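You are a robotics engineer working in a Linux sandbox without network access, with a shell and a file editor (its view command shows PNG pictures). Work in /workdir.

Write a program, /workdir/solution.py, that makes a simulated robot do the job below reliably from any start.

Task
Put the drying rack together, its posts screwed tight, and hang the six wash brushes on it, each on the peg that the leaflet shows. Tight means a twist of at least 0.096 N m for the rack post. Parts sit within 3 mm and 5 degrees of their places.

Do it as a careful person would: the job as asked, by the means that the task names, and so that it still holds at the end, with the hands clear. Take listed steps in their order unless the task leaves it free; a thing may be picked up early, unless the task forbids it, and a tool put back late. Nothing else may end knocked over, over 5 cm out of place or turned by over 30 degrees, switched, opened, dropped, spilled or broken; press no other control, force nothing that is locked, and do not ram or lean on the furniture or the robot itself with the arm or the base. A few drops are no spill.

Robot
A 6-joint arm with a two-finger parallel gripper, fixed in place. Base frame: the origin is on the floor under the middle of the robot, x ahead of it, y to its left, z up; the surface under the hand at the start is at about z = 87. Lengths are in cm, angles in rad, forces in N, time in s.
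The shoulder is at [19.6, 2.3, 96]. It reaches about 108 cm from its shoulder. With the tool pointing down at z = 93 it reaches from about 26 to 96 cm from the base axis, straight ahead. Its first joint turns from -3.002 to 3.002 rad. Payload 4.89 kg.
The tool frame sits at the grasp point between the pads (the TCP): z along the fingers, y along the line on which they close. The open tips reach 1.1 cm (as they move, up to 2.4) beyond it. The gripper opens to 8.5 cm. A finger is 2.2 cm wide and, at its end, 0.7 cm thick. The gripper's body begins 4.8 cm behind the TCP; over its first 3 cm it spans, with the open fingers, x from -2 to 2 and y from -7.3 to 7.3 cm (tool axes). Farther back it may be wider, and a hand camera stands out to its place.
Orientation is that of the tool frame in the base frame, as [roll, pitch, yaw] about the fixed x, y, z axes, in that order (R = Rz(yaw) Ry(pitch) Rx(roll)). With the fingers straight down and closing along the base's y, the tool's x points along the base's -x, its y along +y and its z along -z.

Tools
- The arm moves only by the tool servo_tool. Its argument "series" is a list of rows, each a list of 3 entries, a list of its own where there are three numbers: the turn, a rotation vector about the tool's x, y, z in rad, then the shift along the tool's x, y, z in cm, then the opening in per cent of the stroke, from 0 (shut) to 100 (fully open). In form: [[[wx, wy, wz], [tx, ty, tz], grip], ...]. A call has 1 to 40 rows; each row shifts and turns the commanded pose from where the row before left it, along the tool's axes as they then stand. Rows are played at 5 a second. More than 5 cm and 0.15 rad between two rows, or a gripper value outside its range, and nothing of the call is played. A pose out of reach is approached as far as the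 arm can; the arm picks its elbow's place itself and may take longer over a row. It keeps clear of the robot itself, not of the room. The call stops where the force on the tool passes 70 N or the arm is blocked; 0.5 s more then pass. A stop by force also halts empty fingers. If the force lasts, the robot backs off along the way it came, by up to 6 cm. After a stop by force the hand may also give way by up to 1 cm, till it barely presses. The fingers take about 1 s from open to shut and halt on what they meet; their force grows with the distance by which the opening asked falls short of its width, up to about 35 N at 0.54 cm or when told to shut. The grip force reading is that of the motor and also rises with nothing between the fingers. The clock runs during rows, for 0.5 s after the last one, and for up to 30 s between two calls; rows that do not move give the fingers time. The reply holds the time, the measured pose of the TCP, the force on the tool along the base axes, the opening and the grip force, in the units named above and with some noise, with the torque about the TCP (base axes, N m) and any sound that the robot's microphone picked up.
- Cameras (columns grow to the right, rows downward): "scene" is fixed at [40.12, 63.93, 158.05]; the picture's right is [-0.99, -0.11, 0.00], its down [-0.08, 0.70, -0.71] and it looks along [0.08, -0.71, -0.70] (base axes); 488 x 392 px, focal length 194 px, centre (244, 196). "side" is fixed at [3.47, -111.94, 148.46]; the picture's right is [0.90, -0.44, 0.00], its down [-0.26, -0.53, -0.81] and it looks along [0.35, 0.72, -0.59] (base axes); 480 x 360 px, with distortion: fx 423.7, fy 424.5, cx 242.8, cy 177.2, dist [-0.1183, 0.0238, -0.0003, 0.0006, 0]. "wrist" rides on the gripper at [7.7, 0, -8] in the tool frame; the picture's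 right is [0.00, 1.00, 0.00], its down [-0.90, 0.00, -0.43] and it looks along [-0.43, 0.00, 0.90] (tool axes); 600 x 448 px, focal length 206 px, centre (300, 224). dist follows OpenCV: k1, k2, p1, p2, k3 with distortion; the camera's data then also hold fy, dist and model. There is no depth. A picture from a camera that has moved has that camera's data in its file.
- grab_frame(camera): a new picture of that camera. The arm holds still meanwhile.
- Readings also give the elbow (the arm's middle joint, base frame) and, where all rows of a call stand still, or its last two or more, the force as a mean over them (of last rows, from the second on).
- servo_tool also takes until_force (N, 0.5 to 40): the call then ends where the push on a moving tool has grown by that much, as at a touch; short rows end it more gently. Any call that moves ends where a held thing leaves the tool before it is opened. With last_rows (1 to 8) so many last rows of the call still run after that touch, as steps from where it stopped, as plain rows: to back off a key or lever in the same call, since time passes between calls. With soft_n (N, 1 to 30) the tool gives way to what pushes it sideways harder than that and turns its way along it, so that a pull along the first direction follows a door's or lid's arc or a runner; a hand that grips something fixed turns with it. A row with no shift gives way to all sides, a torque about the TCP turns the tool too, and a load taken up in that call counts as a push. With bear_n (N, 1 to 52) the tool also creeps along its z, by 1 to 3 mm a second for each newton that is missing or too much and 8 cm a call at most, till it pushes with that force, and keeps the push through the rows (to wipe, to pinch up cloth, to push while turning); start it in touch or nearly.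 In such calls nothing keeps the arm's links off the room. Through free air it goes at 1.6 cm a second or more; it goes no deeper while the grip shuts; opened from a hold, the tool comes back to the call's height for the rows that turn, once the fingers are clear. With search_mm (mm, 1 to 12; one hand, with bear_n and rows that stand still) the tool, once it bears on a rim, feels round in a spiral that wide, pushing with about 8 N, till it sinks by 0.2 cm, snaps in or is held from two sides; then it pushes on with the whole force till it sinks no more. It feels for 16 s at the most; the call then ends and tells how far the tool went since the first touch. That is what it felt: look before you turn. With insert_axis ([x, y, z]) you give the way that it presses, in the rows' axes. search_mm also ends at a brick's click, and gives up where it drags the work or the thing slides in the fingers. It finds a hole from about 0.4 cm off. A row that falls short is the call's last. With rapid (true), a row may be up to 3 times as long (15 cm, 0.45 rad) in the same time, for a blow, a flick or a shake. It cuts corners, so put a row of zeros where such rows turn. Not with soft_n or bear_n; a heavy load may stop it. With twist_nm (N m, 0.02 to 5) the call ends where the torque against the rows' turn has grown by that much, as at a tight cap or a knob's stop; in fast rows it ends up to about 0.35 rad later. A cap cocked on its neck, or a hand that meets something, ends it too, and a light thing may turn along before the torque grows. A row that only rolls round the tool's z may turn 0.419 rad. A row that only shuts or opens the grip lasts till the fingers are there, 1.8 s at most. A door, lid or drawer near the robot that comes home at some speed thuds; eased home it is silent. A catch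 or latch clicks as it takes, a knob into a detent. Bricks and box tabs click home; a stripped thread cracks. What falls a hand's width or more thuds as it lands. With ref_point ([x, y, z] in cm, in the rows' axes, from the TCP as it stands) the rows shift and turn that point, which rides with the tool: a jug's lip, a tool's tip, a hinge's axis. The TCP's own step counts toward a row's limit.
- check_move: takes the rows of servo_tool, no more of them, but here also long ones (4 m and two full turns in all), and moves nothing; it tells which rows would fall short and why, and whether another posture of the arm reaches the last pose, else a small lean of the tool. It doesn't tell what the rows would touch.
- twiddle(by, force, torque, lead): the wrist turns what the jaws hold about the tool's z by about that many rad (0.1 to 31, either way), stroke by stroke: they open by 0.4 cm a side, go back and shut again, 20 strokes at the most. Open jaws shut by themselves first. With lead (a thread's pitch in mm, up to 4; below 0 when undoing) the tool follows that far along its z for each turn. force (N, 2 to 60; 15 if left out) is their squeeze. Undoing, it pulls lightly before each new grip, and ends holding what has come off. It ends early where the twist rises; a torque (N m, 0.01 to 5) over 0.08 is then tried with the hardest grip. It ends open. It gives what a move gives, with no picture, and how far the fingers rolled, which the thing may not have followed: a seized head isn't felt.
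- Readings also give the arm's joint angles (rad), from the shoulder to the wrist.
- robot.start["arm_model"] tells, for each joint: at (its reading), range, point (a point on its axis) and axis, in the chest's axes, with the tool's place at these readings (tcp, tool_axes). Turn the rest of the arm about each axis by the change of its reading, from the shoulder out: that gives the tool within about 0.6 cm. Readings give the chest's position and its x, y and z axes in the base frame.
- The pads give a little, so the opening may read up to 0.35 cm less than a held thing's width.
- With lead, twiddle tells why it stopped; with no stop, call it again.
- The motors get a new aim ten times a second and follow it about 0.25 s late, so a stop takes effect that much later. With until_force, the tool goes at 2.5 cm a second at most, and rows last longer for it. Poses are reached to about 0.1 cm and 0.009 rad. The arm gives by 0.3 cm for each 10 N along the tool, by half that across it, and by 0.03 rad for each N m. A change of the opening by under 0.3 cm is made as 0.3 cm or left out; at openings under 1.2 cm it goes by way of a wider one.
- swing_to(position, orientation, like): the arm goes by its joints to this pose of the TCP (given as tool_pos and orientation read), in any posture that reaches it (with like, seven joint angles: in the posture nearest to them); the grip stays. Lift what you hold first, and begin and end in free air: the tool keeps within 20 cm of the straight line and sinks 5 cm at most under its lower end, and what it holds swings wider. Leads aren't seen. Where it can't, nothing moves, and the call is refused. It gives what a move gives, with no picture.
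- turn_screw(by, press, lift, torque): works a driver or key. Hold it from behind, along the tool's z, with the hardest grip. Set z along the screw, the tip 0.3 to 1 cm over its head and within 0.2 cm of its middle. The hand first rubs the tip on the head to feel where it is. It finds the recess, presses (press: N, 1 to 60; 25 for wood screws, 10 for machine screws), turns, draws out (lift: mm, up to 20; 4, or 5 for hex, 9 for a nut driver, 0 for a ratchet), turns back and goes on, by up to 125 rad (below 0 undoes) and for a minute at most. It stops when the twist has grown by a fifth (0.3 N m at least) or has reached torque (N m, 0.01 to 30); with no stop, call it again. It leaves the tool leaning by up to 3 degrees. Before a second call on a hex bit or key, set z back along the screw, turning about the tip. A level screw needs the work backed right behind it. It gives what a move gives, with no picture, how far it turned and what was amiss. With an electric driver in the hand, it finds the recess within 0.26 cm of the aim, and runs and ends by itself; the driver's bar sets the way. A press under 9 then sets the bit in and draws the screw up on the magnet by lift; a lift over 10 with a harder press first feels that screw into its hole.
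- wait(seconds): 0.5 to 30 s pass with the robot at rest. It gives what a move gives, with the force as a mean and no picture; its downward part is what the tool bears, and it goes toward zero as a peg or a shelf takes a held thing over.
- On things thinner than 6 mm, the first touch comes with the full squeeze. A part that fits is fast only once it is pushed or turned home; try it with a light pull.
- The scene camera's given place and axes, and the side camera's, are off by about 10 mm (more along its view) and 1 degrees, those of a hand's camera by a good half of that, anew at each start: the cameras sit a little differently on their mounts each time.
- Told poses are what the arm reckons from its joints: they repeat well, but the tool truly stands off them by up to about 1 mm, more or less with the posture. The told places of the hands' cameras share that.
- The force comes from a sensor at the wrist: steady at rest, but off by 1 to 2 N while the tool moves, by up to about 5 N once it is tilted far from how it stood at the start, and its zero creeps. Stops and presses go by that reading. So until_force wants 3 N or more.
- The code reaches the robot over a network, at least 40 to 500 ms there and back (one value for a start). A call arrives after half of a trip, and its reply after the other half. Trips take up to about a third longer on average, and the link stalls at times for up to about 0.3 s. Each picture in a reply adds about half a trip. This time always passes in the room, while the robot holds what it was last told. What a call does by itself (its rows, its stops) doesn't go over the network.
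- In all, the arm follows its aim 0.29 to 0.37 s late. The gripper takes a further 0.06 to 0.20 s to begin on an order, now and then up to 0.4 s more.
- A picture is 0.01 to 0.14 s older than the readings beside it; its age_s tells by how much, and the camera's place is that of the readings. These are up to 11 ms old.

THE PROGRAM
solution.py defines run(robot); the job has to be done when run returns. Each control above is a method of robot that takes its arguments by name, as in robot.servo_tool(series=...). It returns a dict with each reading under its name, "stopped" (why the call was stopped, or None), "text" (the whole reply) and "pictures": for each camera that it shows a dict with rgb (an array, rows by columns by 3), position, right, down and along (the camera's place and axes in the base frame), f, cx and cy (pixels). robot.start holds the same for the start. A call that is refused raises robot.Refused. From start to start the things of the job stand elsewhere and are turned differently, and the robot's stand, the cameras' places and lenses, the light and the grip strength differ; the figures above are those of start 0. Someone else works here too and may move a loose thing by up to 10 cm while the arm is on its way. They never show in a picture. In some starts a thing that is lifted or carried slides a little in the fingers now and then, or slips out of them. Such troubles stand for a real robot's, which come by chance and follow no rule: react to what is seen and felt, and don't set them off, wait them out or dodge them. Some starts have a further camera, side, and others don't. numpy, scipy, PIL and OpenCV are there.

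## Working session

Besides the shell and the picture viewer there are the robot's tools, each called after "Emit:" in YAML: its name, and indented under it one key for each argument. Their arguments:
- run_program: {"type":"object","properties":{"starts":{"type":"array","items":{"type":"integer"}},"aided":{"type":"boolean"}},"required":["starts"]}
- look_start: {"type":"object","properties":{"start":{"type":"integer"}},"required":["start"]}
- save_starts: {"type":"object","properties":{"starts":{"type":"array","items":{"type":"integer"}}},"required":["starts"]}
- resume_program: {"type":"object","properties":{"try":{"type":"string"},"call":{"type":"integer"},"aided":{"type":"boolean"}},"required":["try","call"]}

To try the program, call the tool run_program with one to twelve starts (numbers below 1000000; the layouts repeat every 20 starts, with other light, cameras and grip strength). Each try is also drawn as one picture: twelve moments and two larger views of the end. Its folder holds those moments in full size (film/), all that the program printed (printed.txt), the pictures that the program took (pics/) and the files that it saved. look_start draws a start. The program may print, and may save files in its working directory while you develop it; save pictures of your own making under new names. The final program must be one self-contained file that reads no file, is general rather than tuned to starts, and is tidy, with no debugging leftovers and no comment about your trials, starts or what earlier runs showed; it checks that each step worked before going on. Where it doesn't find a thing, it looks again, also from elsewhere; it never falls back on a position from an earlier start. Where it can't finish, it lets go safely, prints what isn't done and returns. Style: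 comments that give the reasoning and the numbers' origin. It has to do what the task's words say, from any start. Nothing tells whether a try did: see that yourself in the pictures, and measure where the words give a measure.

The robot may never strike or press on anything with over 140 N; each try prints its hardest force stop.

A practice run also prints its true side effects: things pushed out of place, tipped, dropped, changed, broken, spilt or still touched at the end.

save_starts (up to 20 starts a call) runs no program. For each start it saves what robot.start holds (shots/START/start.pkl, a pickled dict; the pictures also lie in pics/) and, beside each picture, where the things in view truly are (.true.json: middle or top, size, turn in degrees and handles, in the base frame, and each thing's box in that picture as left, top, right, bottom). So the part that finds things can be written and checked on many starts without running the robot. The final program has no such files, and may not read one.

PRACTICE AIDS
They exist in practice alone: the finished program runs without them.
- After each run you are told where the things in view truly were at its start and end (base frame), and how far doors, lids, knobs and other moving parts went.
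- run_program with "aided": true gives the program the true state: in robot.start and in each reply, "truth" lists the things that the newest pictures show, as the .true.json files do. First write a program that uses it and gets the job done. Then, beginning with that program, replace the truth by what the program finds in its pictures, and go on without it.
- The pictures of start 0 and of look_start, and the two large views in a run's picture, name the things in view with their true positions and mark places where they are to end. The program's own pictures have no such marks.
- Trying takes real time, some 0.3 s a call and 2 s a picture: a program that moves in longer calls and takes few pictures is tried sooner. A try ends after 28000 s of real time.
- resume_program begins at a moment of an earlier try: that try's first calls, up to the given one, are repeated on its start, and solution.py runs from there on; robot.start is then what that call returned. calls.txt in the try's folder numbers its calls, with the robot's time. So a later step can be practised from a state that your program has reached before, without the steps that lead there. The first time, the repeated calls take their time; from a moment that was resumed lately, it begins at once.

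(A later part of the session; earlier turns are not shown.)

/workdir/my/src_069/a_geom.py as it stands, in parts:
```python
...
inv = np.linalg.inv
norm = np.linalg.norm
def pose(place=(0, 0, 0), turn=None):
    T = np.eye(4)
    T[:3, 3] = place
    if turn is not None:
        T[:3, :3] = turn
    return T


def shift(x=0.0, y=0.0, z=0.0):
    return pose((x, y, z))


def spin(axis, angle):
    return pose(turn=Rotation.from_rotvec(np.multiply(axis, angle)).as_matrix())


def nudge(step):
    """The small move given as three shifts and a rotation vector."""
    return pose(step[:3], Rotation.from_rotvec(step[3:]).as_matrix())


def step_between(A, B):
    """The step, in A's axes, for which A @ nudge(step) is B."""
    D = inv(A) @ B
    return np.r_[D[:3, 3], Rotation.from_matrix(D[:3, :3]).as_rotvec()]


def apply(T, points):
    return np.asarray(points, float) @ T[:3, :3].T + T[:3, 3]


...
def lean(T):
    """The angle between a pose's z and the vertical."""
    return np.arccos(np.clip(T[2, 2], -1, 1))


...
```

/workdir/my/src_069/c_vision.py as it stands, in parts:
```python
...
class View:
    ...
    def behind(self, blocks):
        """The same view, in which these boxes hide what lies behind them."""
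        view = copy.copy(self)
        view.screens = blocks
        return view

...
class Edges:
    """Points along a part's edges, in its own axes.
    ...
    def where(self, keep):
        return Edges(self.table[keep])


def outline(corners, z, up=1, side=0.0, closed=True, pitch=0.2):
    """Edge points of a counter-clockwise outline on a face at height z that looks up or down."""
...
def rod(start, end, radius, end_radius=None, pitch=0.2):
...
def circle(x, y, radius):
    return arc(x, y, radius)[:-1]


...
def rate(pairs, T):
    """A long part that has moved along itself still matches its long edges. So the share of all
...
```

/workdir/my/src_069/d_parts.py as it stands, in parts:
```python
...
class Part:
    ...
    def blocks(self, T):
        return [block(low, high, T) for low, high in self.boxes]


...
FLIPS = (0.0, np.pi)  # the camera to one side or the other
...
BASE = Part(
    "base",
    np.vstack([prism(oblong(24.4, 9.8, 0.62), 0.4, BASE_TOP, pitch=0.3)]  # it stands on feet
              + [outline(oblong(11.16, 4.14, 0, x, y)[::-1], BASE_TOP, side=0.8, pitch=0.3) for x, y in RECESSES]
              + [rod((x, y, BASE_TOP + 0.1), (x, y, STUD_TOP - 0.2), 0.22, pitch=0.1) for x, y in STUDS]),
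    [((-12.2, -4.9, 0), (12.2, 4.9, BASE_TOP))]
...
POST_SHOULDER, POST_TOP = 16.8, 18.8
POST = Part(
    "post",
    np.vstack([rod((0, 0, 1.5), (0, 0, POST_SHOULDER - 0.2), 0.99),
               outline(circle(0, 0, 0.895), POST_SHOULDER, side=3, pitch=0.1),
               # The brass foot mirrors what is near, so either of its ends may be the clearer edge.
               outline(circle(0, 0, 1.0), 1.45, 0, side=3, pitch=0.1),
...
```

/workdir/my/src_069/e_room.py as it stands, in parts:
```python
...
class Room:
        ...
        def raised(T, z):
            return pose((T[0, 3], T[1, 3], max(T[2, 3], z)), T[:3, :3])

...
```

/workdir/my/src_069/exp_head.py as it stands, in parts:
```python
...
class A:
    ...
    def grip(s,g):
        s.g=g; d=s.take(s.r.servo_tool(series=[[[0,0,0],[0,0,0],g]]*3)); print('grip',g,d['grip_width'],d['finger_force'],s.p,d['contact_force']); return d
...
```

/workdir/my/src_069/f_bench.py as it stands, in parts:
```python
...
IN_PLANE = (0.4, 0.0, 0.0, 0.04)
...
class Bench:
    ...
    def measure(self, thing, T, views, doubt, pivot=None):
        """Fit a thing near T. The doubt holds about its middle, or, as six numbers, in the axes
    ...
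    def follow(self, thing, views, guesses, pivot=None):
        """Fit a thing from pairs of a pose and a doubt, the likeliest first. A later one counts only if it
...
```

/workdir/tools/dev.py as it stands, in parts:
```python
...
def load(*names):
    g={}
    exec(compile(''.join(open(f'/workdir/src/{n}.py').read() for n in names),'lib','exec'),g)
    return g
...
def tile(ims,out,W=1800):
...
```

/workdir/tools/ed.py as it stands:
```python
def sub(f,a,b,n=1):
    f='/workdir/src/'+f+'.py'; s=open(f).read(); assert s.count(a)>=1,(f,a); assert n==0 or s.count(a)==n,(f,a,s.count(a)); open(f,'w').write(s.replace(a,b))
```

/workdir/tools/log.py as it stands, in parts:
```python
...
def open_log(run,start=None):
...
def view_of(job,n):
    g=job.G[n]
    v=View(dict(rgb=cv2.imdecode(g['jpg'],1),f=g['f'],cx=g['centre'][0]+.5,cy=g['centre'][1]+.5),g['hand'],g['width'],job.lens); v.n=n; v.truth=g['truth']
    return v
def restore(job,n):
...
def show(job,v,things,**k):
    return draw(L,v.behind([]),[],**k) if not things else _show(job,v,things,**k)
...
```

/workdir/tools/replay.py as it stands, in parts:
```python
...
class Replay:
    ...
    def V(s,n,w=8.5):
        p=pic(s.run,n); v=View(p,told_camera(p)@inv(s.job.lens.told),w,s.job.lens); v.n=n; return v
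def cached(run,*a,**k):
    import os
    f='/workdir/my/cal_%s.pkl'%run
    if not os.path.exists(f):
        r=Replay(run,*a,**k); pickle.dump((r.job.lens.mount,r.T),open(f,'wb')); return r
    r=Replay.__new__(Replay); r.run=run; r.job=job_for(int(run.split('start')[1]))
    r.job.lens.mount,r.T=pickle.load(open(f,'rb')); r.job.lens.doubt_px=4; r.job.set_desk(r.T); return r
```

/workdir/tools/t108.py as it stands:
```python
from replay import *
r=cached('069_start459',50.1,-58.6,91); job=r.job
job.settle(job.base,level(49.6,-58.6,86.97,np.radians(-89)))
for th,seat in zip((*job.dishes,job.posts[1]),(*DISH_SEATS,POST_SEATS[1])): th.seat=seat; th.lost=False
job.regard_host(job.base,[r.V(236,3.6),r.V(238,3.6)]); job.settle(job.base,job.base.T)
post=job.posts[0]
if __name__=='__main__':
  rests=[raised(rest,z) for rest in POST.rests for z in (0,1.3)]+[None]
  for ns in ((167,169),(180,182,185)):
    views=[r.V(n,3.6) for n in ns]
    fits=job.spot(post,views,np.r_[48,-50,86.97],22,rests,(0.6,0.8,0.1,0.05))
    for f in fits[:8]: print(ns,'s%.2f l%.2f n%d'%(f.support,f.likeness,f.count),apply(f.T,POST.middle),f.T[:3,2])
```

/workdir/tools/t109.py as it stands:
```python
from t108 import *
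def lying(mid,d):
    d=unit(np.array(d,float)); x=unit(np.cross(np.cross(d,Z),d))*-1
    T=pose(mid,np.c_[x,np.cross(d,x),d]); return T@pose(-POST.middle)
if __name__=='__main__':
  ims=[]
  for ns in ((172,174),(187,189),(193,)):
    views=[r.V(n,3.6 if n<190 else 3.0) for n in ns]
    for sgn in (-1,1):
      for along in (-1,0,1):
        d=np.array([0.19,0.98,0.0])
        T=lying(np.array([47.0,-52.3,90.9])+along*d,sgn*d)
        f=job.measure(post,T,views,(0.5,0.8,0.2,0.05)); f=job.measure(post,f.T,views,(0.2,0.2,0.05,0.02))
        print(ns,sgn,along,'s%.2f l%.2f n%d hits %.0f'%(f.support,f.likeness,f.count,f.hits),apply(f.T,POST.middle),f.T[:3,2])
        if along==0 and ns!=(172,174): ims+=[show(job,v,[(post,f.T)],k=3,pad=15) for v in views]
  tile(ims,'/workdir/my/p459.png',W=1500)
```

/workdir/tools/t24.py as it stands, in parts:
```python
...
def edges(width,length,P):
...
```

```bash
cd /workdir/tools && cat > t111.py <<'EOF'
from t108 import *
from t109 import lying
import time
ENDS=POST.edges.where(POST.edges.radius**2<0.5)
def scan(job,post,T0,views):
    middle=pose(POST.middle); out=[]
    vs=[v.behind(job.blocks(post,*[o for o in job.things if o.lost])) for v in views]
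    al=np.arange(-2.5,2.51,0.1)
    for turn in FLIPS:
        fs=[rate([(ENDS,v) for v in vs],T0@middle@shift(z=a)@spin(X,turn)@inv(middle)) for a in al]
        h=np.array([f.hits for f in fs]); k=np.argsort(-h)[:3]
        print('  turn',round(turn,1),' '.join('%.0f/%d(%.2f)@%+.1f'%(h[i],fs[i].count,fs[i].score,al[i]) for i in k),'median',np.median(h).round())
if __name__=='__main__':
  for ns in ((172,174),(187,189),(193,),(167,169),(180,182,185),(172,),(174,),(187,),(189,)):
    views=[r.V(n,3.6 if n<190 else 3.0) for n in ns]
    d=np.array([0.19,0.98,0.0])
    T=lying(np.array([47.0,-52.3,90.9]),d)
    f=job.measure(post,T,views,(0.5,0.8,0.2,0.05)); f=job.measure(post,f.T,views,(0.2,0.2,0.05,0.02))
    print(ns,'s%.2f n%d'%(f.score,f.count),apply(f.T,POST.middle),f.T[:3,2]); t=time.time()
    scan(job,post,f.T,views); print(round(time.time()-t,2))
EOF
python t111.py; cd ..; for r in 036_start304 040_start317 035_start304 034_start304 057_start359; do ls runs/$r | tr '\n' ' '; echo; done; grep -n "fit post" runs/040_start317/printed.txt | tail -30
```

```text
(172, 174) s0.34 n533 [ 46.724 -52.036  90.983] [0.202 0.979 0.002]
  turn 0.0 79/229(0.27)@+1.2 79/223(0.33)@+1.3 62/229(0.23)@+1.1 median 37.0
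  turn 3.1 140/232(0.57)@+0.6 109/232(0.39)@+0.7 95/232(0.29)@+0.5 median 46.0
0.35
(187, 189) s0.34 n571 [ 46.747 -51.995  90.931] [0.201 0.98  0.005]
  turn 0.0 104/259(0.37)@+1.2 93/259(0.26)@+1.1 90/259(0.30)@+1.3 median 42.0
  turn 3.1 116/236(0.43)@+0.6 111/236(0.39)@+0.5 104/264(0.36)@-0.8 median 52.0
0.31
(193,) s0.34 n269 [ 46.673 -52.138  90.952] [0.2   0.977 0.073]
  turn 0.0 42/117(0.26)@+1.3 39/117(0.24)@+1.0 38/117(0.29)@+2.5 median 15.0
  turn 3.1 48/117(0.30)@+0.5 47/117(0.29)@+0.4 46/117(0.26)@+0.3 median 28.0
0.17
(167, 169) s0.37 n575 [ 46.667 -52.431  90.974] [ 0.207  0.978 -0.02 ]
  turn 0.0 121/274(0.42)@+1.6 114/274(0.40)@+1.7 104/274(0.31)@+1.5 median 49.0
  turn 3.1 170/265(0.60)@+1.0 148/265(0.48)@+0.9 120/265(0.44)@+1.1 median 60.0
0.32
(180, 182, 185) s0.39 n780 [ 46.78  -52.189  90.823] [0.192 0.981 0.029]
  turn 0.0 180/366(0.44)@+1.4 171/366(0.39)@+1.0 164/366(0.39)@+1.3 median 97.0
  turn 3.1 199/348(0.52)@+0.8 189/348(0.48)@+0.7 164/348(0.45)@+0.9 median 96.0
0.44
(172,) s0.36 n269 [ 46.616 -51.935  91.229] [0.201 0.98  0.005]
  turn 0.0 44/117(0.33)@+1.1 37/117(0.23)@+2.4 37/117(0.27)@+1.2 median 20.0
  turn 3.1 62/117(0.46)@+0.5 59/117(0.32)@+0.4 57/117(0.31)@+0.6 median 33.0
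0.17
(174,) s0.32 n294 [ 46.707 -52.162  91.178] [0.202 0.979 0.037]
  turn 0.0 58/104(0.52)@+1.4 42/110(0.24)@+1.3 33/110(0.20)@+1.2 median 18.0
  turn 3.1 51/110(0.44)@+0.7 46/114(0.36)@-0.6 39/110(0.21)@+0.6 median 21.0
0.17
(187,) s0.37 n269 [ 46.744 -51.657  91.077] [0.197 0.98  0.012]
  turn 0.0 55/117(0.38)@+0.9 54/117(0.42)@+0.8 51/117(0.38)@+2.2 median 22.0
  turn 3.1 77/117(0.63)@+0.2 55/117(0.43)@+0.3 52/117(0.37)@+0.1 median 25.0
0.17
(189,) s0.34 n300 [ 46.747 -51.976  91.128] [0.2   0.98  0.004]
  turn 0.0 57/140(0.39)@+1.2 47/140(0.25)@+1.3 41/140(0.20)@+1.4 median 22.0
  turn 3.1 58/115(0.49)@+0.7 58/115(0.47)@+0.6 54/145(0.32)@-0.8 median 29.0
0.19
calls.txt film film.png log.pkl pics printed.txt solution.py 
calls.txt film film.png log.pkl pics printed.txt solution.py 
calls.txt film film.png log.pkl pics printed.txt solution.py 
calls.txt film film.png log.pkl pics printed.txt solution.py 
calls.txt film film.png pics printed.txt solution.py 
876:      fit post v[112, 113, 114, 115, 116] s0.36 l0.34 n893 step [ 0.879 -0.863 -0.083 -0.007  0.002 -0.004] mid [ -2.322 -82.748  88.32 ]
877:      fit post v[115, 116] s0.33 l0.20 n525 step [-0.02  -0.002 -0.004 -0.003 -0.004 -0.002] mid [ -2.305 -82.726  88.379]
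882:      fit post v[112, 113, 114, 117, 118] s0.37 l0.37 n928 step [ 0.049  0.085  0.172  0.005 -0.003  0.003] mid [  3.82  -89.281  88.094]
883:      fit post v[117, 118] s0.34 l0.14 n544 step [ 0.034 -0.198 -0.085  0.003 -0.01  -0.   ] mid [  4.037 -89.183  88.148]
888:      fit post v[119, 120] s0.52 l0.17 n541 step [-0.513  0.571  0.288  0.002  0.022 -0.001] mid [  3.378 -89.564  88.423]
889:      fit post v[119, 120] s0.55 l0.15 n549 step [ 1.343  0.599 -0.899  0.001 -0.006 -0.012] mid [  4.203 -90.429  86.839]
891:      fit post v[119, 120, 119, 120] s0.40 l0.91 n1128 step [ 0.127  0.035 -0.217  0.003 -0.012 -0.047] mid [  18.319 -106.756   87.96 ]
892:      fit post v[119, 120] s0.40 l0.91 n564 step [-0.    -0.     0.006 -0.     0.    -0.002] mid [  18.315 -106.751   87.96 ]
897:      fit post v[119, 120, 121, 122] s0.34 l0.53 n1080 step [ 0.201  0.042 -0.013  0.004 -0.008 -0.047] mid [  4.704 -89.033  89.357]
898:      fit post v[121, 122] s0.33 l0.53 n547 step [ 0.189  0.077 -0.099  0.011 -0.022  0.002] mid [  4.797 -89.084  89.372]
899:      fit post v[119, 120, 121, 122] s0.35 l0.53 n1090 step [ 0.066  0.011  0.014  0.002  0.008 -0.031] mid [  6.688 -91.005  89.346]
900:      fit post v[121, 122] s0.32 l0.55 n541 step [-0.142  0.11  -0.054  0.006  0.009  0.   ] mid [  6.688 -90.929  89.399]
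901:      fit post v[119, 120, 121, 122] s0.36 l0.71 n1060 step [ 0.014  0.01  -0.047 -0.001 -0.001 -0.007] mid [  0.61  -89.686  87.169]
902:      fit post v[121, 122] s0.37 l0.63 n533 step [ 0.066  0.032  0.006  0.002 -0.006  0.001] mid [  0.596 -89.692  87.162]
909:      fit post v[123, 124, 125] s0.36 l0.57 n449 step [-0.075 -0.527 -0.288  0.002 -0.007  0.001] mid [  5.281 -88.835  89.628]
910:      fit post v[123, 124, 125] s0.37 l0.59 n457 step [-0.119 -0.56   0.462 -0.    -0.004  0.001] mid [  4.757 -88.296  89.643]
916:      fit post v[123, 124, 125, 126, 127] s0.41 l0.40 n979 step [ 0.494 -0.774  0.01   0.006  0.016 -0.044] mid [ -1.195 -84.96   87.737]
917:      fit post v[126, 127] s0.44 l0.19 n527 step [-0.017 -0.003  0.016 -0.001 -0.007 -0.001] mid [ -1.179 -84.967  87.818]
918:      fit post v[123, 124, 125, 126, 127] s0.36 l0.39 n851 step [ 0.265 -0.332 -0.307 -0.002 -0.004 -0.032] mid [ -4.794 -80.686  88.127]
919:      fit post v[126, 127] s0.37 l0.17 n454 step [ 0.147 -0.045 -0.06  -0.003 -0.011 -0.002] mid [ -4.852 -80.66   88.085]
920:      fit post v[123, 124, 125, 126, 127] s0.37 l0.44 n984 step [-0.08  -0.059  0.33  -0.01   0.013  0.01 ] mid [  0.602 -85.591  88.376]
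921:      fit post v[126, 127] s0.34 l0.30 n527 step [-0.236 -0.101  0.093 -0.006  0.019 -0.   ] mid [  0.564 -85.498  88.427]
922:      fit post v[123, 124, 125, 123, 124, 125] s0.38 l0.67 n748 step [-0.055  0.022 -0.021  0.     0.001  0.027] mid [ -3.574 -64.001  89.745]
923:      fit post v[123, 124, 125] s0.38 l0.67 n374 step [-0.017  0.007 -0.002  0.001  0.002  0.001] mid [ -3.574 -63.998  89.742]
924:      fit post v[123, 124, 125, 123, 124, 125] s0.35 l0.75 n734 step [ 0.166  0.069 -0.16   0.009 -0.022  0.003] mid [ -4.328 -64.332  89.029]
925:      fit post v[123, 124, 125] s0.37 l0.75 n367 step [ 0.017  0.006 -0.015 -0.     0.     0.001] mid [ -4.344 -64.337  89.008]
926:      fit post v[123, 124, 125, 123, 124, 125] s0.33 l0.68 n776 step [-1.233 -0.528  0.155 -0.035  0.087  0.042] mid [ -2.821 -63.     89.324]
927:      fit post v[123, 124, 125] s0.34 l0.68 n388 step [ 0.    -0.     0.004 -0.001  0.002  0.002] mid [ -2.826 -62.993  89.306]
938:      fit post v[128] s0.81 l0.68 n193 step [ 0.014  0.021 -0.122 -0.043  0.002  0.   ] mid [ 22.149 -74.895  98.278]
939:      fit post v[129] s0.79 l0.60 n193 step [ 0.097  0.148 -0.081 -0.02   0.013 -0.   ] mid [ 21.951 -74.933  98.325]
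```

```bash
cd /workdir/tools && cat > t112.py <<'EOF'
from t108 import *
from t109 import lying
import time
E0=POST.edges.where(POST.edges.radius**2<0.5)
ENDS=Edges(E0.table,rod((0,0,0.1),(0,0,1.4),0.99,pitch=0.05))
def scan(job,post,T0,views):
    middle=pose(POST.middle); out=[]
    vs=[v.behind(job.blocks(post,*[o for o in job.things if o.lost])) for v in views]
    al=np.arange(-2.5,2.51,0.1); res=[]
    for turn in FLIPS:
        Ts=[T0@middle@shift(z=a)@spin(X,turn)@inv(middle) for a in al]
        fs=[rate([(ENDS,v) for v in vs],T) for T in Ts]
        h=np.array([f.hits for f in fs]); k=np.argsort(-h)[:3]
        g=[job.measure(post,Ts[i],views,(0.2,0.2,0.05,0.02)) for i in k]
        e=[rate([(ENDS,v) for v in vs],f.T) for f in g]
        print('  turn',round(turn,1),' '.join('%.0f/%d(%.2f)@%+.1f->%.2f,%.0f/%d |'%(h[i],fs[i].count,fs[i].score,al[i],gg.score,ee.hits,ee.count) for i,gg,ee in zip(k,g,e)),'median',np.median(h).round())
if __name__=='__main__':
  for ns in ((172,174),(187,189),(193,),(167,169),(180,182,185),(172,),(174,),(187,),(189,)):
    views=[r.V(n,3.6 if n<190 else 3.0) for n in ns]
    d=np.array([0.19,0.98,0.0])
    T=lying(np.array([47.0,-52.3,90.9]),d)
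    f=job.measure(post,T,views,(0.5,0.8,0.2,0.05)); f=job.measure(post,f.T,views,(0.2,0.2,0.05,0.02))
    print(ns,'s%.2f n%d'%(f.score,f.count),apply(f.T,POST.middle),f.T[:3,2]); t=time.time()
    scan(job,post,f.T,views)
EOF
python t112.py; cd ..; grep -n "fit post" runs/036_start304/printed.txt | awk '{print $1,$4,$5,$6,$7,$8,$9}' | head -70
```

```text
(172, 174) s0.34 n533 [ 46.724 -52.036  90.983] [0.202 0.979 0.002]
  turn 0.0 137/312(0.28)@+2.5->0.61,201/310 | 127/318(0.28)@+2.2->0.36,124/319 | 126/316(0.27)@+2.3->0.62,201/310 | median 64.0
  turn 3.1 217/336(0.59)@+0.6->0.66,225/336 | 187/336(0.45)@+0.7->0.66,225/336 | 172/336(0.35)@+0.5->0.66,225/336 | median 119.0
(187, 189) s0.34 n571 [ 46.747 -51.995  90.931] [0.201 0.98  0.005]
  turn 0.0 178/334(0.42)@+2.5->0.62,204/334 | 149/363(0.38)@+1.2->0.50,148/363 | 143/334(0.27)@+2.4->0.62,202/334 | median 77.0
  turn 3.1 193/340(0.49)@+0.6->0.69,221/337 | 187/340(0.44)@+0.5->0.69,221/337 | 172/340(0.40)@+0.7->0.69,222/337 | median 136.0
(193,) s0.34 n269 [ 46.673 -52.138  90.952] [0.2   0.977 0.073]
  turn 0.0 75/169(0.38)@+2.5->0.58,100/169 | 74/169(0.30)@+1.3->0.62,85/169 | 66/169(0.25)@+2.4->0.57,99/169 | median 23.0
  turn 3.1 72/169(0.32)@-0.7->0.45,74/169 | 72/169(0.30)@+0.4->0.61,101/169 | 72/169(0.31)@+0.5->0.62,103/169 | median 50.0
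(167, 169) s0.37 n575 [ 46.667 -52.431  90.974] [ 0.207  0.978 -0.02 ]
  turn 0.0 168/378(0.44)@+1.6->0.62,189/378 | 165/378(0.41)@+1.7->0.62,189/378 | 156/378(0.32)@+2.4->0.43,156/378 | median 91.0
  turn 3.1 262/369(0.69)@+1.0->0.74,273/369 | 241/369(0.55)@+0.9->0.74,274/369 | 212/369(0.50)@+1.1->0.74,273/369 | median 149.0
(180, 182, 185) s0.39 n780 [ 46.78  -52.189  90.823] [0.192 0.981 0.029]
  turn 0.0 224/470(0.43)@+1.4->0.59,235/470 | 214/471(0.36)@+2.5->0.63,279/470 | 207/471(0.33)@+2.4->0.63,279/470 | median 158.0
  turn 3.1 308/504(0.55)@+0.8->0.72,340/507 | 297/504(0.52)@+0.7->0.72,340/507 | 274/504(0.49)@+0.9->0.72,340/507 | median 216.0
(172,) s0.36 n269 [ 46.616 -51.935  91.229] [0.201 0.98  0.005]
  turn 0.0 82/169(0.32)@+2.4->0.59,102/169 | 79/169(0.33)@+2.5->0.59,103/169 | 68/169(0.30)@+2.3->0.59,103/169 | median 39.0
  turn 3.1 99/169(0.49)@+0.5->0.76,137/170 | 96/169(0.36)@+0.4->0.76,137/170 | 92/169(0.35)@+0.6->0.76,139/170 | median 66.0
(174,) s0.32 n294 [ 46.707 -52.162  91.178] [0.202 0.979 0.037]
  turn 0.0 86/156(0.52)@+1.4->0.66,86/156 | 66/162(0.26)@+1.3->0.66,86/156 | 63/147(0.28)@+2.2->0.43,75/142 | median 27.0
  turn 3.1 81/166(0.41)@-0.6->0.53,80/166 | 77/202(0.27)@-2.3->0.33,78/202 | 76/202(0.26)@-2.4->0.32,77/202 | median 57.0
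(187,) s0.37 n269 [ 46.744 -51.657  91.077] [0.197 0.98  0.012]
  turn 0.0 96/169(0.50)@+2.2->0.62,100/169 | 84/169(0.41)@+2.3->0.62,99/169 | 68/169(0.29)@+2.1->0.62,99/169 | median 42.0
  turn 3.1 119/169(0.65)@+0.2->0.76,130/169 | 97/169(0.49)@+0.3->0.76,132/169 | 93/169(0.43)@+0.1->0.76,127/169 | median 59.0
(189,) s0.34 n300 [ 46.747 -51.976  91.128] [0.2   0.98  0.004]
  turn 0.0 87/192(0.42)@+1.2->0.56,97/192 | 81/166(0.40)@+2.5->0.65,110/171 | 79/192(0.29)@+1.3->0.56,98/192 | median 37.0
  turn 3.1 93/167(0.50)@+0.6->0.72,108/167 | 93/167(0.53)@+0.7->0.73,110/167 | 93/197(0.38)@-0.8->0.55,104/197 | median 69.0
6: v[0, 1] s0.68 l0.85 n416 step
7: v[0, 1] s0.68 l0.85 n416 step
12: v[0, 1, 2, 3] s0.67 l0.88
13: v[2, 3] s0.66 l0.90 n417 step
14: v[2, 3] s0.66 l0.90 n417 step
15: v[0, 1] s0.67 l0.84 n417 step
16: v[0, 1] s0.85 l0.89 n165 step
37: v[4, 5] s0.33 l0.61 n407 step
38: v[4, 5] s0.74 l0.85 n524 step
43: v[4, 5, 6, 7] s0.62 l0.88
44: v[6, 7] s0.60 l0.89 n527 step
45: v[6, 7] s0.59 l0.89 n527 step
46: v[4, 5] s0.71 l0.86 n525 step
47: v[4, 5] s0.86 l0.89 n161 step
66: v[8, 9] s0.22 l0.60 n520 step
67: v[8, 9] s0.74 l0.88 n524 step
72: v[8, 9, 10, 11] s0.64 l0.88
73: v[10, 11] s0.63 l0.89 n527 step
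74: v[10, 11] s0.64 l0.88 n527 step
75: v[8, 9] s0.68 l0.87 n524 step
76: v[8, 9] s0.84 l0.89 n161 step
88: v[12] s0.72 l0.92 n263 step [
95: v[13] s0.71 l0.46 n203 step [
96: v[13] s0.71 l0.47 n203 step [
97: v[13] s0.71 l0.47 n203 step [
98: v[13] s0.71 l0.47 n203 step [
126: v[14, 15] s0.68 l0.86 n520 step
127: v[14, 15] s0.69 l0.87 n520 step
132: v[14, 15, 16, 17] s0.68 l0.88
133: v[16, 17] s0.68 l0.90 n526 step
134: v[16, 17] s0.70 l0.89 n526 step
135: v[14, 15] s0.69 l0.86 n520 step
136: v[14, 15] s0.85 l0.85 n104 step
147: v[18] s0.72 l0.90 n261 step [
154: v[19] s0.70 l0.50 n186 step [
155: v[19] s0.81 l0.51 n193 step [-0.329
156: v[19] s0.71 l0.51 n188 step [
157: v[19] s0.81 l0.50 n193 step [-0.354
163: v[20] s0.80 l0.48 n195 step [-0.016
164: v[20] s0.78 l0.48 n191 step [-0.114
165: v[20] s0.79 l0.48 n196 step [-0.041
166: v[20] s0.78 l0.48 n191 step [-0.116
188: v[21] s0.74 l0.47 n193 step [-0.18
189: v[21] s0.75 l0.47 n193 step [-0.22
190: v[21] s0.75 l0.47 n193 step [-0.192
191: v[21] s0.76 l0.47 n193 step [-0.244
214: v[22, 23] s0.81 l0.78 n405 step
215: v[22, 23] s0.77 l0.78 n401 step
220: v[22, 23, 24, 25] s0.74 l0.77
221: v[24, 25] s0.72 l0.77 n564 step
222: v[24, 25] s0.72 l0.77 n564 step
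223: v[22, 23] s0.80 l0.78 n404 step
224: v[22, 23] s0.00 l0.00 n0 step
236: v[26] s0.60 l0.91 n274 step [-0.007
251: v[27] s0.70 l0.74 n271 step [0.053
255: v[28] s0.78 l0.75 n262 step [-0.104
262: v[29] s0.67 l0.92 n188 step [
263: v[29] s0.70 l0.92 n188 step [
264: v[29] s0.69 l0.92 n188 step [
265: v[29] s0.70 l0.92 n188 step [
289: v[30] s0.75 l0.73 n273 step [
```

```bash
cd /workdir/tools && cat > t113.py <<'EOF'
from t108 import *
from t109 import lying
import time
ENDS=Edges(rod((0,0,POST_SHOULDER+0.2),(0,0,POST_TOP-0.4),0.38,pitch=0.1),rod((0,0,0.1),(0,0,1.5),0.99,pitch=0.1))
def scan(job,post,T0,views):
    middle=pose(POST.middle); res=[]
    for turn in FLIPS:
        row=[]
        for a in np.arange(-3,3.1,0.4):
            f=job.measure(post,T0@middle@shift(z=a)@spin(X,turn)@inv(middle),views,(0.2,0.2,0.05,0.02))
            e=rate([(ENDS,v) for v in views],f.T); e=e.hits/max(e.count,1)
            row.append((f.score+e,f.score,e,(apply(f.T,POST.middle)-apply(T0,POST.middle))@T0[:3,2]))
        row.sort(reverse=True); out=[]
        for q in row:
            if all(abs(q[3]-o[3])>0.25 for o in out): out.append(q)
        print('  turn',round(turn,1),' | '.join('%.2f=%.2f+%.2f@%+.1f'%q for q in out[:3]))
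if __name__=='__main__':
  for ns in ((172,174),(187,189),(193,),(167,169),(180,182,185),(172,),(174,),(187,),(189,)):
    views=[r.V(n,3.6 if n<190 else 3.0) for n in ns]
    d=np.array([0.19,0.98,0.0])
    T=lying(np.array([47.0,-52.3,90.9]),d)
    f=job.measure(post,T,views,(0.5,0.8,0.2,0.05)); f=job.measure(post,f.T,views,(0.2,0.2,0.05,0.02))
    print(ns,'s%.2f n%d'%(f.score,f.count),apply(f.T,POST.middle),f.T[:3,2]); t=time.time()
    scan(job,post,f.T,views)
  for run,sets in (('036_start304',((2,3),(6,7),(10,11),(16,17),(24,25))),):
    j=open_log(run)
    for ns in sets:
        restore(j,ns[-1]+1); views=[view_of(j,n) for n in ns]
        p=[p for p in j.posts if p.T is not None and abs(p.T[2,2])<0.5][0]
        f=j.measure(p,p.T,views,(0.5,0.8,0.2,0.05))
        print(run,ns,'s%.2f'%f.score,apply(f.T,POST.middle),f.T[:3,2],[ (t['name'],t.get('middle')) for t in (views[-1].truth or []) if 'post' in t['name']][:3])
        scan(j,p,f.T,views)
EOF
python t113.py
```

```text
(172, 174) s0.34 n533 [ 46.724 -52.036  90.983] [0.202 0.979 0.002]
  turn 0.0 1.27=0.61+0.66@+2.6 | 0.95=0.57+0.38@+1.3 | 0.91=0.36+0.55@+2.2
  turn 3.1 1.38=0.66+0.72@+0.6 | 1.10=0.51+0.59@-0.7 | 1.09=0.38+0.71@-0.2
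(187, 189) s0.34 n571 [ 46.747 -51.995  90.931] [0.201 0.98  0.005]
  turn 0.0 1.15=0.61+0.54@+2.6 | 0.97=0.50+0.47@+1.2 | 0.93=0.36+0.57@+1.7
  turn 3.1 1.36=0.69+0.67@+0.6 | 1.09=0.50+0.59@-0.8 | 1.05=0.38+0.67@-0.2
(193,) s0.34 n269 [ 46.673 -52.138  90.952] [0.2   0.977 0.073]
  turn 0.0 1.06=0.58+0.49@+2.6 | 1.04=0.63+0.41@+1.3 | 0.94=0.38+0.56@+2.9
  turn 3.1 1.35=0.62+0.72@+0.6 | 1.13=0.40+0.74@-0.2 | 1.03=0.44+0.59@-0.7
(167, 169) s0.37 n575 [ 46.667 -52.431  90.974] [ 0.207  0.978 -0.02 ]
  turn 0.0 1.25=0.65+0.59@+3.0 | 1.08=0.62+0.46@+1.6 | 0.94=0.42+0.53@+2.3
  turn 3.1 1.41=0.74+0.66@+1.0 | 1.14=0.51+0.62@-0.3 | 1.04=0.38+0.66@-1.2
(180, 182, 185) s0.39 n780 [ 46.78  -52.189  90.823] [0.192 0.981 0.029]
  turn 0.0 1.16=0.63+0.53@+2.7 | 1.10=0.59+0.51@+1.4 | 1.07=0.51+0.56@+0.9
  turn 3.1 1.36=0.72+0.64@+0.7 | 1.15=0.51+0.64@-0.6 | 1.10=0.46+0.64@+0.4
(172,) s0.36 n269 [ 46.616 -51.935  91.229] [0.201 0.98  0.005]
  turn 0.0 1.18=0.59+0.60@+2.6 | 0.99=0.36+0.63@+3.0 | 0.97=0.46+0.52@+2.2
  turn 3.1 1.64=0.76+0.88@+0.6 | 1.33=0.53+0.79@+0.3 | 1.18=0.43+0.75@-0.1
(174,) s0.32 n294 [ 46.707 -52.162  91.178] [0.202 0.979 0.037]
  turn 0.0 1.34=0.64+0.71@+2.7 | 1.16=0.66+0.50@+1.4 | 1.08=0.43+0.65@+2.4
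  turn 3.1 1.15=0.62+0.53@+0.7 | 1.10=0.53+0.56@-0.6 | 1.05=0.42+0.63@-0.0
(187,) s0.37 n269 [ 46.744 -51.657  91.077] [0.197 0.98  0.012]
  turn 0.0 1.09=0.62+0.47@+2.2 | 0.98=0.62+0.36@+0.8 | 0.90=0.39+0.51@+1.8
  turn 3.1 1.53=0.76+0.78@+0.4 | 1.11=0.43+0.68@-0.5 | 0.98=0.55+0.44@-1.2
(189,) s0.34 n300 [ 46.747 -51.976  91.128] [0.2   0.98  0.004]
  turn 0.0 1.21=0.66+0.56@+2.6 | 1.11=0.53+0.58@+1.0 | 0.99=0.43+0.56@+0.7
  turn 3.1 1.32=0.72+0.59@+0.7 | 1.24=0.54+0.69@-0.7 | 1.09=0.40+0.69@-0.2
036_start304 (2, 3) s0.60 [ 31.378 -53.823  88.039] [-0.127 -0.992  0.007] []
  turn 0.0 1.23=0.59+0.65@-0.0 | 1.01=0.33+0.68@+0.5 | 0.93=0.35+0.58@+1.0
  turn 3.1 1.02=0.59+0.43@-0.6 | 0.98=0.55+0.43@-2.0 | 0.89=0.46+0.43@-0.3
036_start304 (6, 7) s0.58 [ 33.018 -54.084  88.073] [-0.131 -0.991  0.005] []
  turn 0.0 1.31=0.58+0.73@-0.0 | 1.14=0.32+0.82@+0.5 | 1.11=0.35+0.76@+0.8
  turn 3.1 0.95=0.52+0.43@-0.7 | 0.95=0.51+0.44@-2.0 | 0.84=0.41+0.43@-0.3
036_start304 (10, 11) s0.63 [ 34.486 -54.247  88.041] [-0.13  -0.991  0.007] []
  turn 0.0 1.35=0.63+0.72@+0.0 | 1.18=0.34+0.84@+0.5 | 1.16=0.35+0.81@+0.8
  turn 3.1 1.01=0.54+0.47@-2.0 | 1.00=0.56+0.44@-0.7 | 0.90=0.37+0.52@-1.2
036_start304 (16, 17) s0.64 [ 34.292 -59.358  88.062] [ 0.087 -0.996  0.003] []
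  turn 0.0 1.42=0.64+0.79@+0.0 | 1.26=0.40+0.85@+0.6 | 1.21=0.52+0.69@+1.3
  turn 3.1 0.98=0.58+0.41@-2.0 | 0.98=0.62+0.36@-0.7 | 0.80=0.35+0.45@-1.4Traceback (most recent call last):
  File "/workdir/tools/t113.py", line 29, in <module>
    p=[p for p in j.posts if p.T is not None and abs(p.T[2,2])<0.5][0]
      ~~~~~~~~~~~~~~~~~~~~~~~~~~~~~~~~~~~~~~~~~~~~~~~~~~~~~~~~~~~~~^^^
IndexError: list index out of range
```

```bash
cd /workdir/tools && cat > e1.py <<'EOF'
from ed import sub
sub('f_bench','''            if best.merit > 0.62 or thing not in self.flat:
                break
        return best
''','''            if best.merit > 0.62 or thing not in self.flat:
                break
        if thing.part is POST and best.T is not None and lean(best.T) > 1.0:
            best = self.measure(thing, self.end_for_end(thing, best.T, views + close), close, (0.2, 0.2, 0.05, 0.02))
        return best

    def end_for_end(self, post, T, views):
        """A lying post's flanks fit anywhere along it, and either way round: its pin and its foot decide."""
        def merit(found):
            ends = rate([(POST_ENDS, view) for view in views], found.T)
            return found.score + ends.hits / max(ends.count, 1)

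        middle = pose(POST.middle)
        starts = (T @ middle @ shift(z=along) @ spin(X, flip) @ inv(middle)
                  for flip in FLIPS for along in np.arange(-3.2, 3.3, 0.4))
        return max((self.measure(post, start, views, (0.2, 0.2, 0.05, 0.02)) for start in starts), key=merit).T
''')
sub('d_parts','''POST_SHOULDER, POST_TOP = 16.8, 18.8
''','''POST_SHOULDER, POST_TOP = 16.8, 18.8
PIN = rod((0, 0, POST_SHOULDER + 0.2), (0, 0, POST_TOP - 0.4), 0.38, pitch=0.1)
POST_ENDS = Edges(PIN, rod((0, 0, 0.1), (0, 0, 1.5), 0.99, pitch=0.1))
''')
sub('d_parts','''               rod((0, 0, POST_SHOULDER + 0.2), (0, 0, POST_TOP - 0.4), 0.38, pitch=0.1),
               outline(circle(0, 0, 0.26)''','''               PIN, outline(circle(0, 0, 0.26)''')
EOF
python e1.py; cd ..; grep -n "def lean" -A4 src/a_geom.py; cat runs/069_start456/printed.txt; grep -n -i "grab_frame" runs/069_start456/calls.txt | sed -n 14,34p; ls runs/069_start456/pics | grep wrist.png | tr '\n' ' ' | cut -c1-900; cat tools/sheet.py
```

```text
83:def lean(T):
84-    """The angle between a pose's z and the vertical."""
85-    return np.arccos(np.clip(T[2, 2], -1, 1))
86-
87-
turn the base: there is no room to lay the base down
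turn the base: there is no room to lay the base down
turn the base: there is no room to lay the base down
rail: the rail is not where it was
The rack is built, and the brushes hang on it.
33:33 99.9 s grab_frame
38:38 106.8 s grab_frame
40:40 110.5 s grab_frame
42:42 112.9 s grab_frame
44:44 118.5 s grab_frame
46:46 123.1 s grab_frame
48:48 137.9 s grab_frame
50:50 152.0 s grab_frame
55:55 165.5 s grab_frame
57:57 169.5 s grab_frame
59:59 173.8 s grab_frame
61:61 177.8 s grab_frame
63:63 196.3 s grab_frame
68:68 203.3 s grab_frame
70:70 205.5 s grab_frame
72:72 208.5 s grab_frame
74:74 211.6 s grab_frame
76:76 214.6 s grab_frame
78:78 217.7 s grab_frame
84:84 229.2 s grab_frame
87:87 233.6 s grab_frame
000_wrist.png 002_wrist.png 005_wrist.png 007_wrist.png 010_wrist.png 013_wrist.png 016_wrist.png 018_wrist.png 021_wrist.png 023_wrist.png 026_wrist.png 034_wrist.png 036_wrist.png 039_wrist.png 043_wrist.png 049_wrist.png 052_wrist.png 054_wrist.png 057_wrist.png 059_wrist.png 062_wrist.png 065_wrist.png 071_wrist.png 073_wrist.png 076_wrist.png 078_wrist.png 081_wrist.png 086_wrist.png 088_wrist.png 091_wrist.png 093_wrist.png 095_wrist.png 097_wrist.png 104_wrist.png 108_wrist.png 113_wrist.png 115_wrist.png 117_wrist.png 123_wrist.png 125_wrist.png 131_wrist.png 133_wrist.png 135_wrist.png 141_wrist.png 144_wrist.png 154_wrist.png 157_wrist.png 163_wrist.png 165_wrist.png 167_wrist.png 180_wrist.png 182_wrist.png 187_wrist.png 190_wrist.png 192_wrist.png 208_wrist.png 211_wrist.png 213_wrist.png 215_wrist.png 218_wrist.png 220_wrist.png 222_wrist.png 227_wrist.png 230_wrist.png 232_
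import sys,glob,json
from PIL import Image, ImageDraw
run=glob.glob('/workdir/runs/%s*'%sys.argv[1])[0]; a,b=int(sys.argv[2]),int(sys.argv[3])
fs=sorted(glob.glob(run+'/pics/*_wrist.png'))
num=lambda f:int(f.split('/')[-1][:3])
sel=[f for f in fs if a<=num(f)<=b]
W=4
im=Image.new('RGB',(400*W,299*((len(sel)+W-1)//W)))
for i,f in enumerate(sel):
    t=Image.open(f).resize((400,299)); d=ImageDraw.Draw(t); j=json.load(open(f[:-4]+'.json'))
    d.text((4,4),'%d %s'%(num(f),[round(v,1) for v in j['position']]),fill=(255,255,0))
    im.paste(t,(400*(i%W),299*(i//W)))
im.save(sys.argv[4]); print([num(f) for f in fs])
```

```bash
cd /workdir && python tools/sheet.py 069_start456 43 73 my/s456.png >/dev/null; sed -n 44,90p runs/069_start456/calls.txt | cut -c1-150
```

```text
44 118.5 s grab_frame
45 123.0 s servo_tool
46 123.1 s grab_frame
47 137.8 s servo_tool
48 137.9 s grab_frame
49 151.9 s servo_tool
50 152.0 s grab_frame
51 157.0 s servo_tool
52 159.4 s servo_tool
53 161.3 s servo_tool
54 165.4 s servo_tool
55 165.5 s grab_frame
56 169.4 s servo_tool
57 169.5 s grab_frame
58 173.7 s servo_tool
59 173.8 s grab_frame
60 177.7 s servo_tool
61 177.8 s grab_frame
62 196.3 s servo_tool
63 196.3 s grab_frame
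64 197.8 s servo_tool
65 200.2 s servo_tool
66 201.8 s servo_tool
67 203.2 s servo_tool
68 203.3 s grab_frame
69 205.4 s servo_tool
70 205.5 s grab_frame
71 208.4 s servo_tool
72 208.5 s grab_frame
73 211.5 s servo_tool
74 211.6 s grab_frame
75 214.5 s servo_tool
76 214.6 s grab_frame
77 217.6 s servo_tool
78 217.7 s grab_frame
79 219.8 s servo_tool
80 222.9 s servo_tool
81 224.4 s servo_tool
82 226.3 s servo_tool
83 229.1 s servo_tool
84 229.2 s grab_frame
85 231.0 s servo_tool
86 233.6 s servo_tool
87 233.6 s grab_frame
88 234.9 s servo_tool
89 237.6 s servo_tool
90 239.3 s servo_tool
```

View /workdir/my/s456.png

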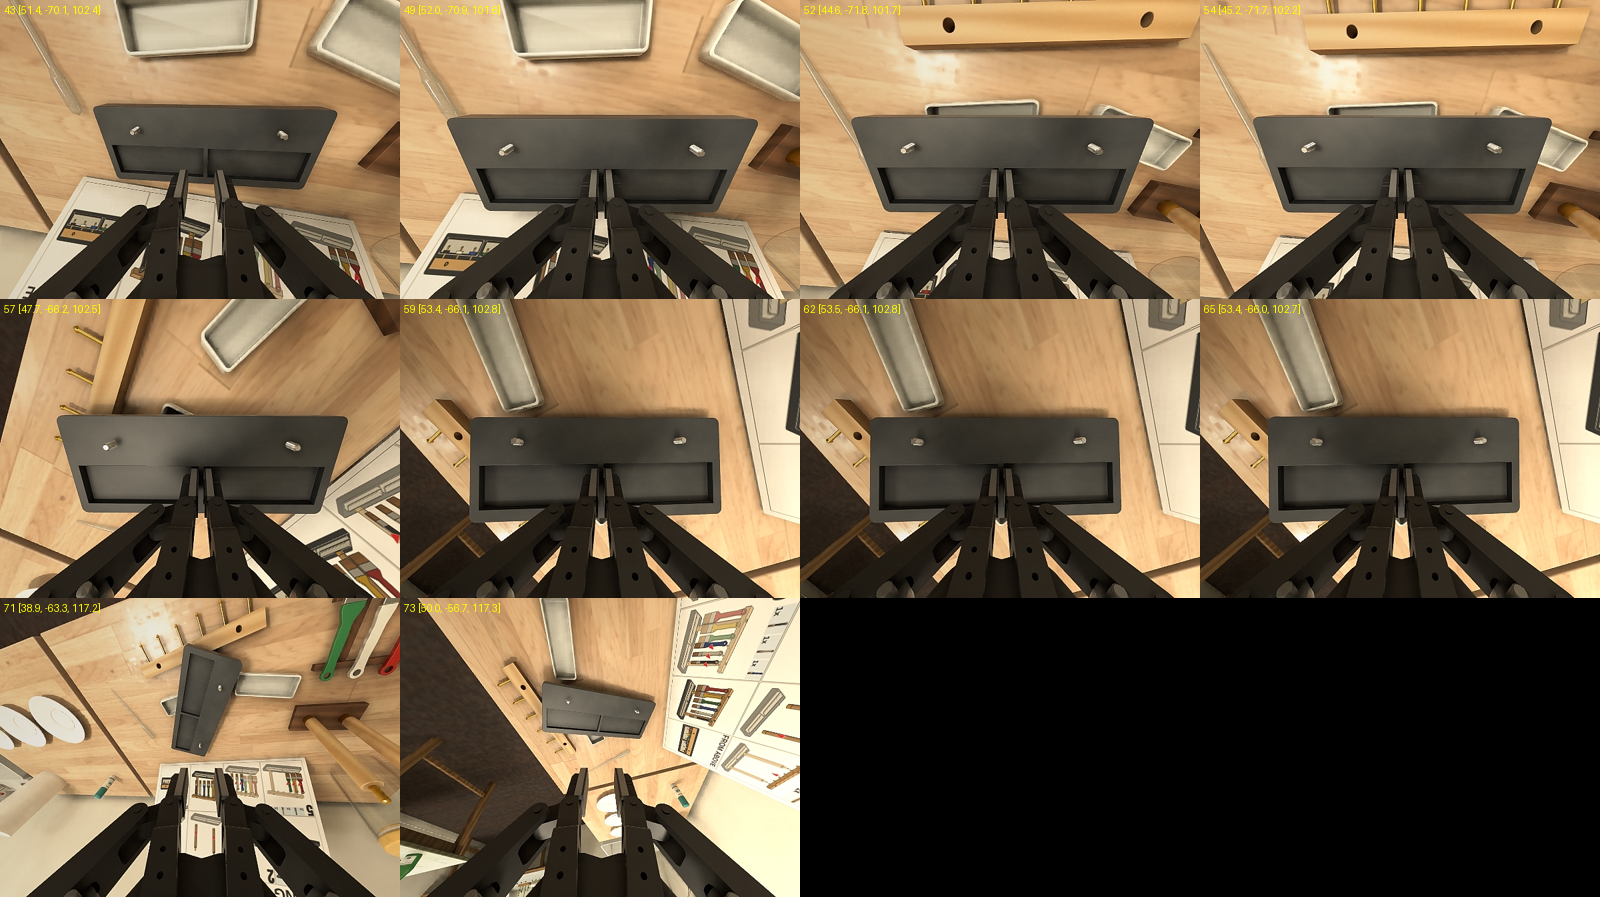

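```bash
cd /workdir/tools && cat ../shots/16/pics/*wrist*.true.json 2>/dev/null | head -c 600; echo; ls ../shots/16 ../shots/16/pics; python - <<'EOF'
import json,glob
for f in glob.glob('/workdir/shots/16/pics/*scene*.true.json'):
    t=json.load(open(f))
    for x in (t if isinstance(t,list) else t.get('things',t)):
        if 'base' in json.dumps(x)[:60]: print(x)
EOF
```

```text
{"time_s": 0.0, "things": [{"name": "drying rack base", "centre": [58.7, -69.8, 88.6], "size": [24.4, 9.8, 3.2], "yaw": 98.0, "tilt": 0, "foot_top_z": [87.0, 90.2], "box": [146, 283, 264, 330]}, {"name": "drip dish", "centre": [47.4, -56.9, 87.8], "size": [11.0, 4.0, 1.7], "yaw": -102.0, "tilt": 0, "foot_top_z": [87.0, 88.7], "box": [230, 253, 286, 280]}, {"name": "drip dish", "centre": [47.6, -73.2, 87.8], "size": [11.0, 4.0, 1.7], "yaw": -80.0, "tilt": 0, "foot_top_z": [87.0, 88.7], "box": [149, 255, 209, 282]}, {"name": "peg rail", "centre": [37.7, -69.2, 87.8], "size": [23.0, 5.5, 1.6], "y
../shots/16:
pics
start.pkl

../shots/16/pics:
000_scene.json
000_scene.png
000_scene.true.json
000_side.json
000_side.png
000_side.true.json
000_wrist.json
000_wrist.png
000_wrist.true.json
{'name': 'drying rack base', 'centre': [58.7, -69.8, 88.6], 'size': [24.4, 9.8, 3.2], 'yaw': 98.0, 'tilt': 0, 'foot_top_z': [87.0, 90.2], 'box': [180, 237, 197, 256]}
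```

```bash
cd /workdir/tools && cat > t114.py <<'EOF'
from replay import *
r=cached('069_start456',58.7,-69.8,98); job=r.job
base=job.base
v=r.V(43,2.5); f=job.measure(base,base.T,[v],IN_PLANE); print(f.score,f.T[:3,3]); base.T=f.T
def guesses(T,hold,pivots):
    g=[(T,(0.15,0.06,0.05,0.006,0.015,0.01))]
    g+=[(raised(T,-drop),(0.25,0.08,0.3,0.01,0.025,0.02)) for drop in np.arange(0.2,3,0.5)]
    g+=[(T,(far,0.1,far,0.015,0.2*far,0.02)) for far in (0.5,1.2,2.5)]
    P=hold@shift(z=1.5)
    g+=[(T@P@spin(Y,a)@inv(P),(0.4,0.1,0.4,0.015,0.08,0.02)) for a in pivots]
    return g
for pivots in ((),(0.15,-0.15,0.3,-0.3,0.45,-0.45)):
    v=r.V(49,0.44); grip=min(BASE.grips,key=lambda g:norm(step_between(f.T@g.T,v.hand)[3:])); hold=grip.T; job.held=base
    for n in (49,52,54,57,59,62,65):
        v=r.V(n,0.44); T=v.hand@inv(hold); P=hold@shift(z=1.5)
        gs=guesses(T,hold,pivots)
        fits=[job.measure(base,T0,[v],d,P) for T0,d in gs]
        found=job.follow(base,[v],gs,P)
        print(n,'best %.2f'%found.score,'step',step_between(v.hand@shift(z=1.5),found.T@grip.T@shift(z=1.5)),'lean %.2f'%lean(found.T),' '.join('%.2f'%q.score for q in fits))
        if found.score>0.4: hold=inv(found.T)@v.hand
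EOF
python t114.py
```

```text
069_start456 agree 8 8 mount [-0.073 -0.168 -0.612  0.005 -0.005 -0.007] [ 58.591 -69.842  86.969] 97.8
0.8194662046109871 [ 58.593 -69.83   86.969]
49 best 0.87 step [-0.066  0.106  0.234  0.    -0.023 -0.002] lean 0.02 0.45 0.87 0.87 0.42 0.35 0.23 0.19 0.87 0.87 0.87
52 best 0.89 step [-0.042  0.117  0.288  0.    -0.075 -0.001] lean 0.05 0.73 0.89 0.44 0.34 0.34 0.26 0.13 0.89 0.89 0.89
54 best 0.90 step [-0.032  0.139  0.313  0.002 -0.097 -0.   ] lean 0.02 0.90 0.90 0.40 0.37 0.32 0.24 0.21 0.90 0.90 0.90
57 best 0.85 step [-0.025  0.104  0.362 -0.    -0.144 -0.003] lean 0.04 0.85 0.85 0.33 0.28 0.22 0.17 0.10 0.85 0.85 0.85
59 best 0.28 step [ 0.109  0.045  0.669 -0.003 -0.121 -0.019] lean 0.03 0.20 0.28 0.30 0.34 0.30 0.19 0.14 0.28 0.26 0.27
62 best 0.32 step [-0.266  0.085  1.205  0.013 -0.13  -0.019] lean 0.03 0.20 0.26 0.32 0.35 0.29 0.19 0.13 0.27 0.28 0.37
65 best 0.31 step [-0.003  0.061  0.84  -0.    -0.134 -0.021] lean 0.01 0.20 0.31 0.30 0.33 0.31 0.16 0.15 0.28 0.32 0.30
49 best 0.87 step [-0.066  0.106  0.234  0.    -0.023 -0.002] lean 0.02 0.45 0.87 0.87 0.42 0.35 0.23 0.19 0.87 0.87 0.87 0.30 0.87 0.28 0.34 0.25 0.35
52 best 0.89 step [-0.042  0.117  0.288  0.    -0.075 -0.001] lean 0.05 0.73 0.89 0.44 0.34 0.34 0.26 0.13 0.89 0.89 0.89 0.32 0.89 0.28 0.35 0.22 0.35
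54 best 0.90 step [-0.032  0.139  0.313  0.002 -0.097 -0.   ] lean 0.02 0.90 0.90 0.40 0.37 0.32 0.24 0.21 0.90 0.90 0.90 0.34 0.90 0.29 0.32 0.24 0.34
57 best 0.85 step [-0.025  0.104  0.362 -0.    -0.144 -0.003] lean 0.04 0.85 0.85 0.33 0.28 0.22 0.17 0.10 0.85 0.85 0.85 0.33 0.85 0.29 0.31 0.27 0.29
59 best 0.41 step [ 0.166  0.105  0.334  0.019 -0.483 -0.004] lean 0.34 0.20 0.28 0.30 0.34 0.30 0.19 0.14 0.28 0.26 0.27 0.25 0.31 0.24 0.41 0.19 0.36
62 best 0.41 step [ 0.145  0.132  0.328  0.02  -0.478 -0.003] lean 0.33 0.41 0.41 0.43 0.42 0.32 0.24 0.22 0.43 0.43 0.40 0.28 0.34 0.25 0.19 0.28 0.20
65 best 0.42 step [ 0.16   0.086  0.325  0.027 -0.455 -0.004] lean 0.31 0.42 0.42 0.43 0.41 0.27 0.26 0.20 0.42 0.42 0.29 0.30 0.33 0.29 0.13 0.27 0.19
```

```bash
cd /workdir/tools && cat > t115.py <<'EOF'
from replay import *
r=cached('069_start456',58.7,-69.8,98); job=r.job
base=job.base
v=r.V(43,2.5); f=job.measure(base,base.T,[v],IN_PLANE); base.T=f.T
v=r.V(49,0.44); grip=min(BASE.grips,key=lambda g:norm(step_between(f.T@g.T,v.hand)[3:])); job.held=base
ims=[]
for n in (59,65):
    v=r.V(n,0.44); P=grip.T@shift(z=1.5); best=[]
    for a in (-0.4,-0.5,-0.6):
      for dz in (0,0.4):
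        for dx in (-0.3,0.3):
          T=v.hand@shift(z=1.5)@nudge(np.array([dx,0.1,dz,0,a,0]))@inv(P)
          q=job.measure(base,T,[v],(0.4,0.2,0.4,0.04,0.08,0.04),P); best.append(q)
    best.sort(key=lambda q:-q.score)
    for q in best[:4]: print(n,'%.2f'%q.score,q.count,step_between(v.hand@shift(z=1.5),q.T@P),'lean %.2f'%lean(q.T),'low %.2f'%(apply(q.T,BASE.edges.place)[:,2].min()-job.table))
    ims.append(show(job,v,[(base,best[0].T)],k=3,pad=15))
tile(ims,'/workdir/my/p456.png',W=1400)
EOF
python t115.py
```

```text
59 0.82 341 [ 0.026  0.126  0.733  0.061 -0.464 -0.003] lean 0.32 low 0.21
59 0.82 341 [ 0.03   0.124  0.735  0.061 -0.464 -0.003] lean 0.32 low 0.21
59 0.82 341 [ 0.024  0.125  0.732  0.061 -0.463 -0.003] lean 0.32 low 0.21
59 0.82 341 [ 0.024  0.122  0.732  0.061 -0.463 -0.003] lean 0.32 low 0.22
65 0.82 341 [ 0.032  0.108  0.717  0.068 -0.437 -0.003] lean 0.30 low 0.24
65 0.82 341 [ 0.026  0.11   0.72   0.068 -0.435 -0.002] lean 0.30 low 0.24
65 0.82 342 [ 0.03   0.113  0.721  0.069 -0.436 -0.002] lean 0.30 low 0.23
65 0.82 341 [ 0.028  0.09   0.72   0.067 -0.436 -0.004] lean 0.30 low 0.26
```

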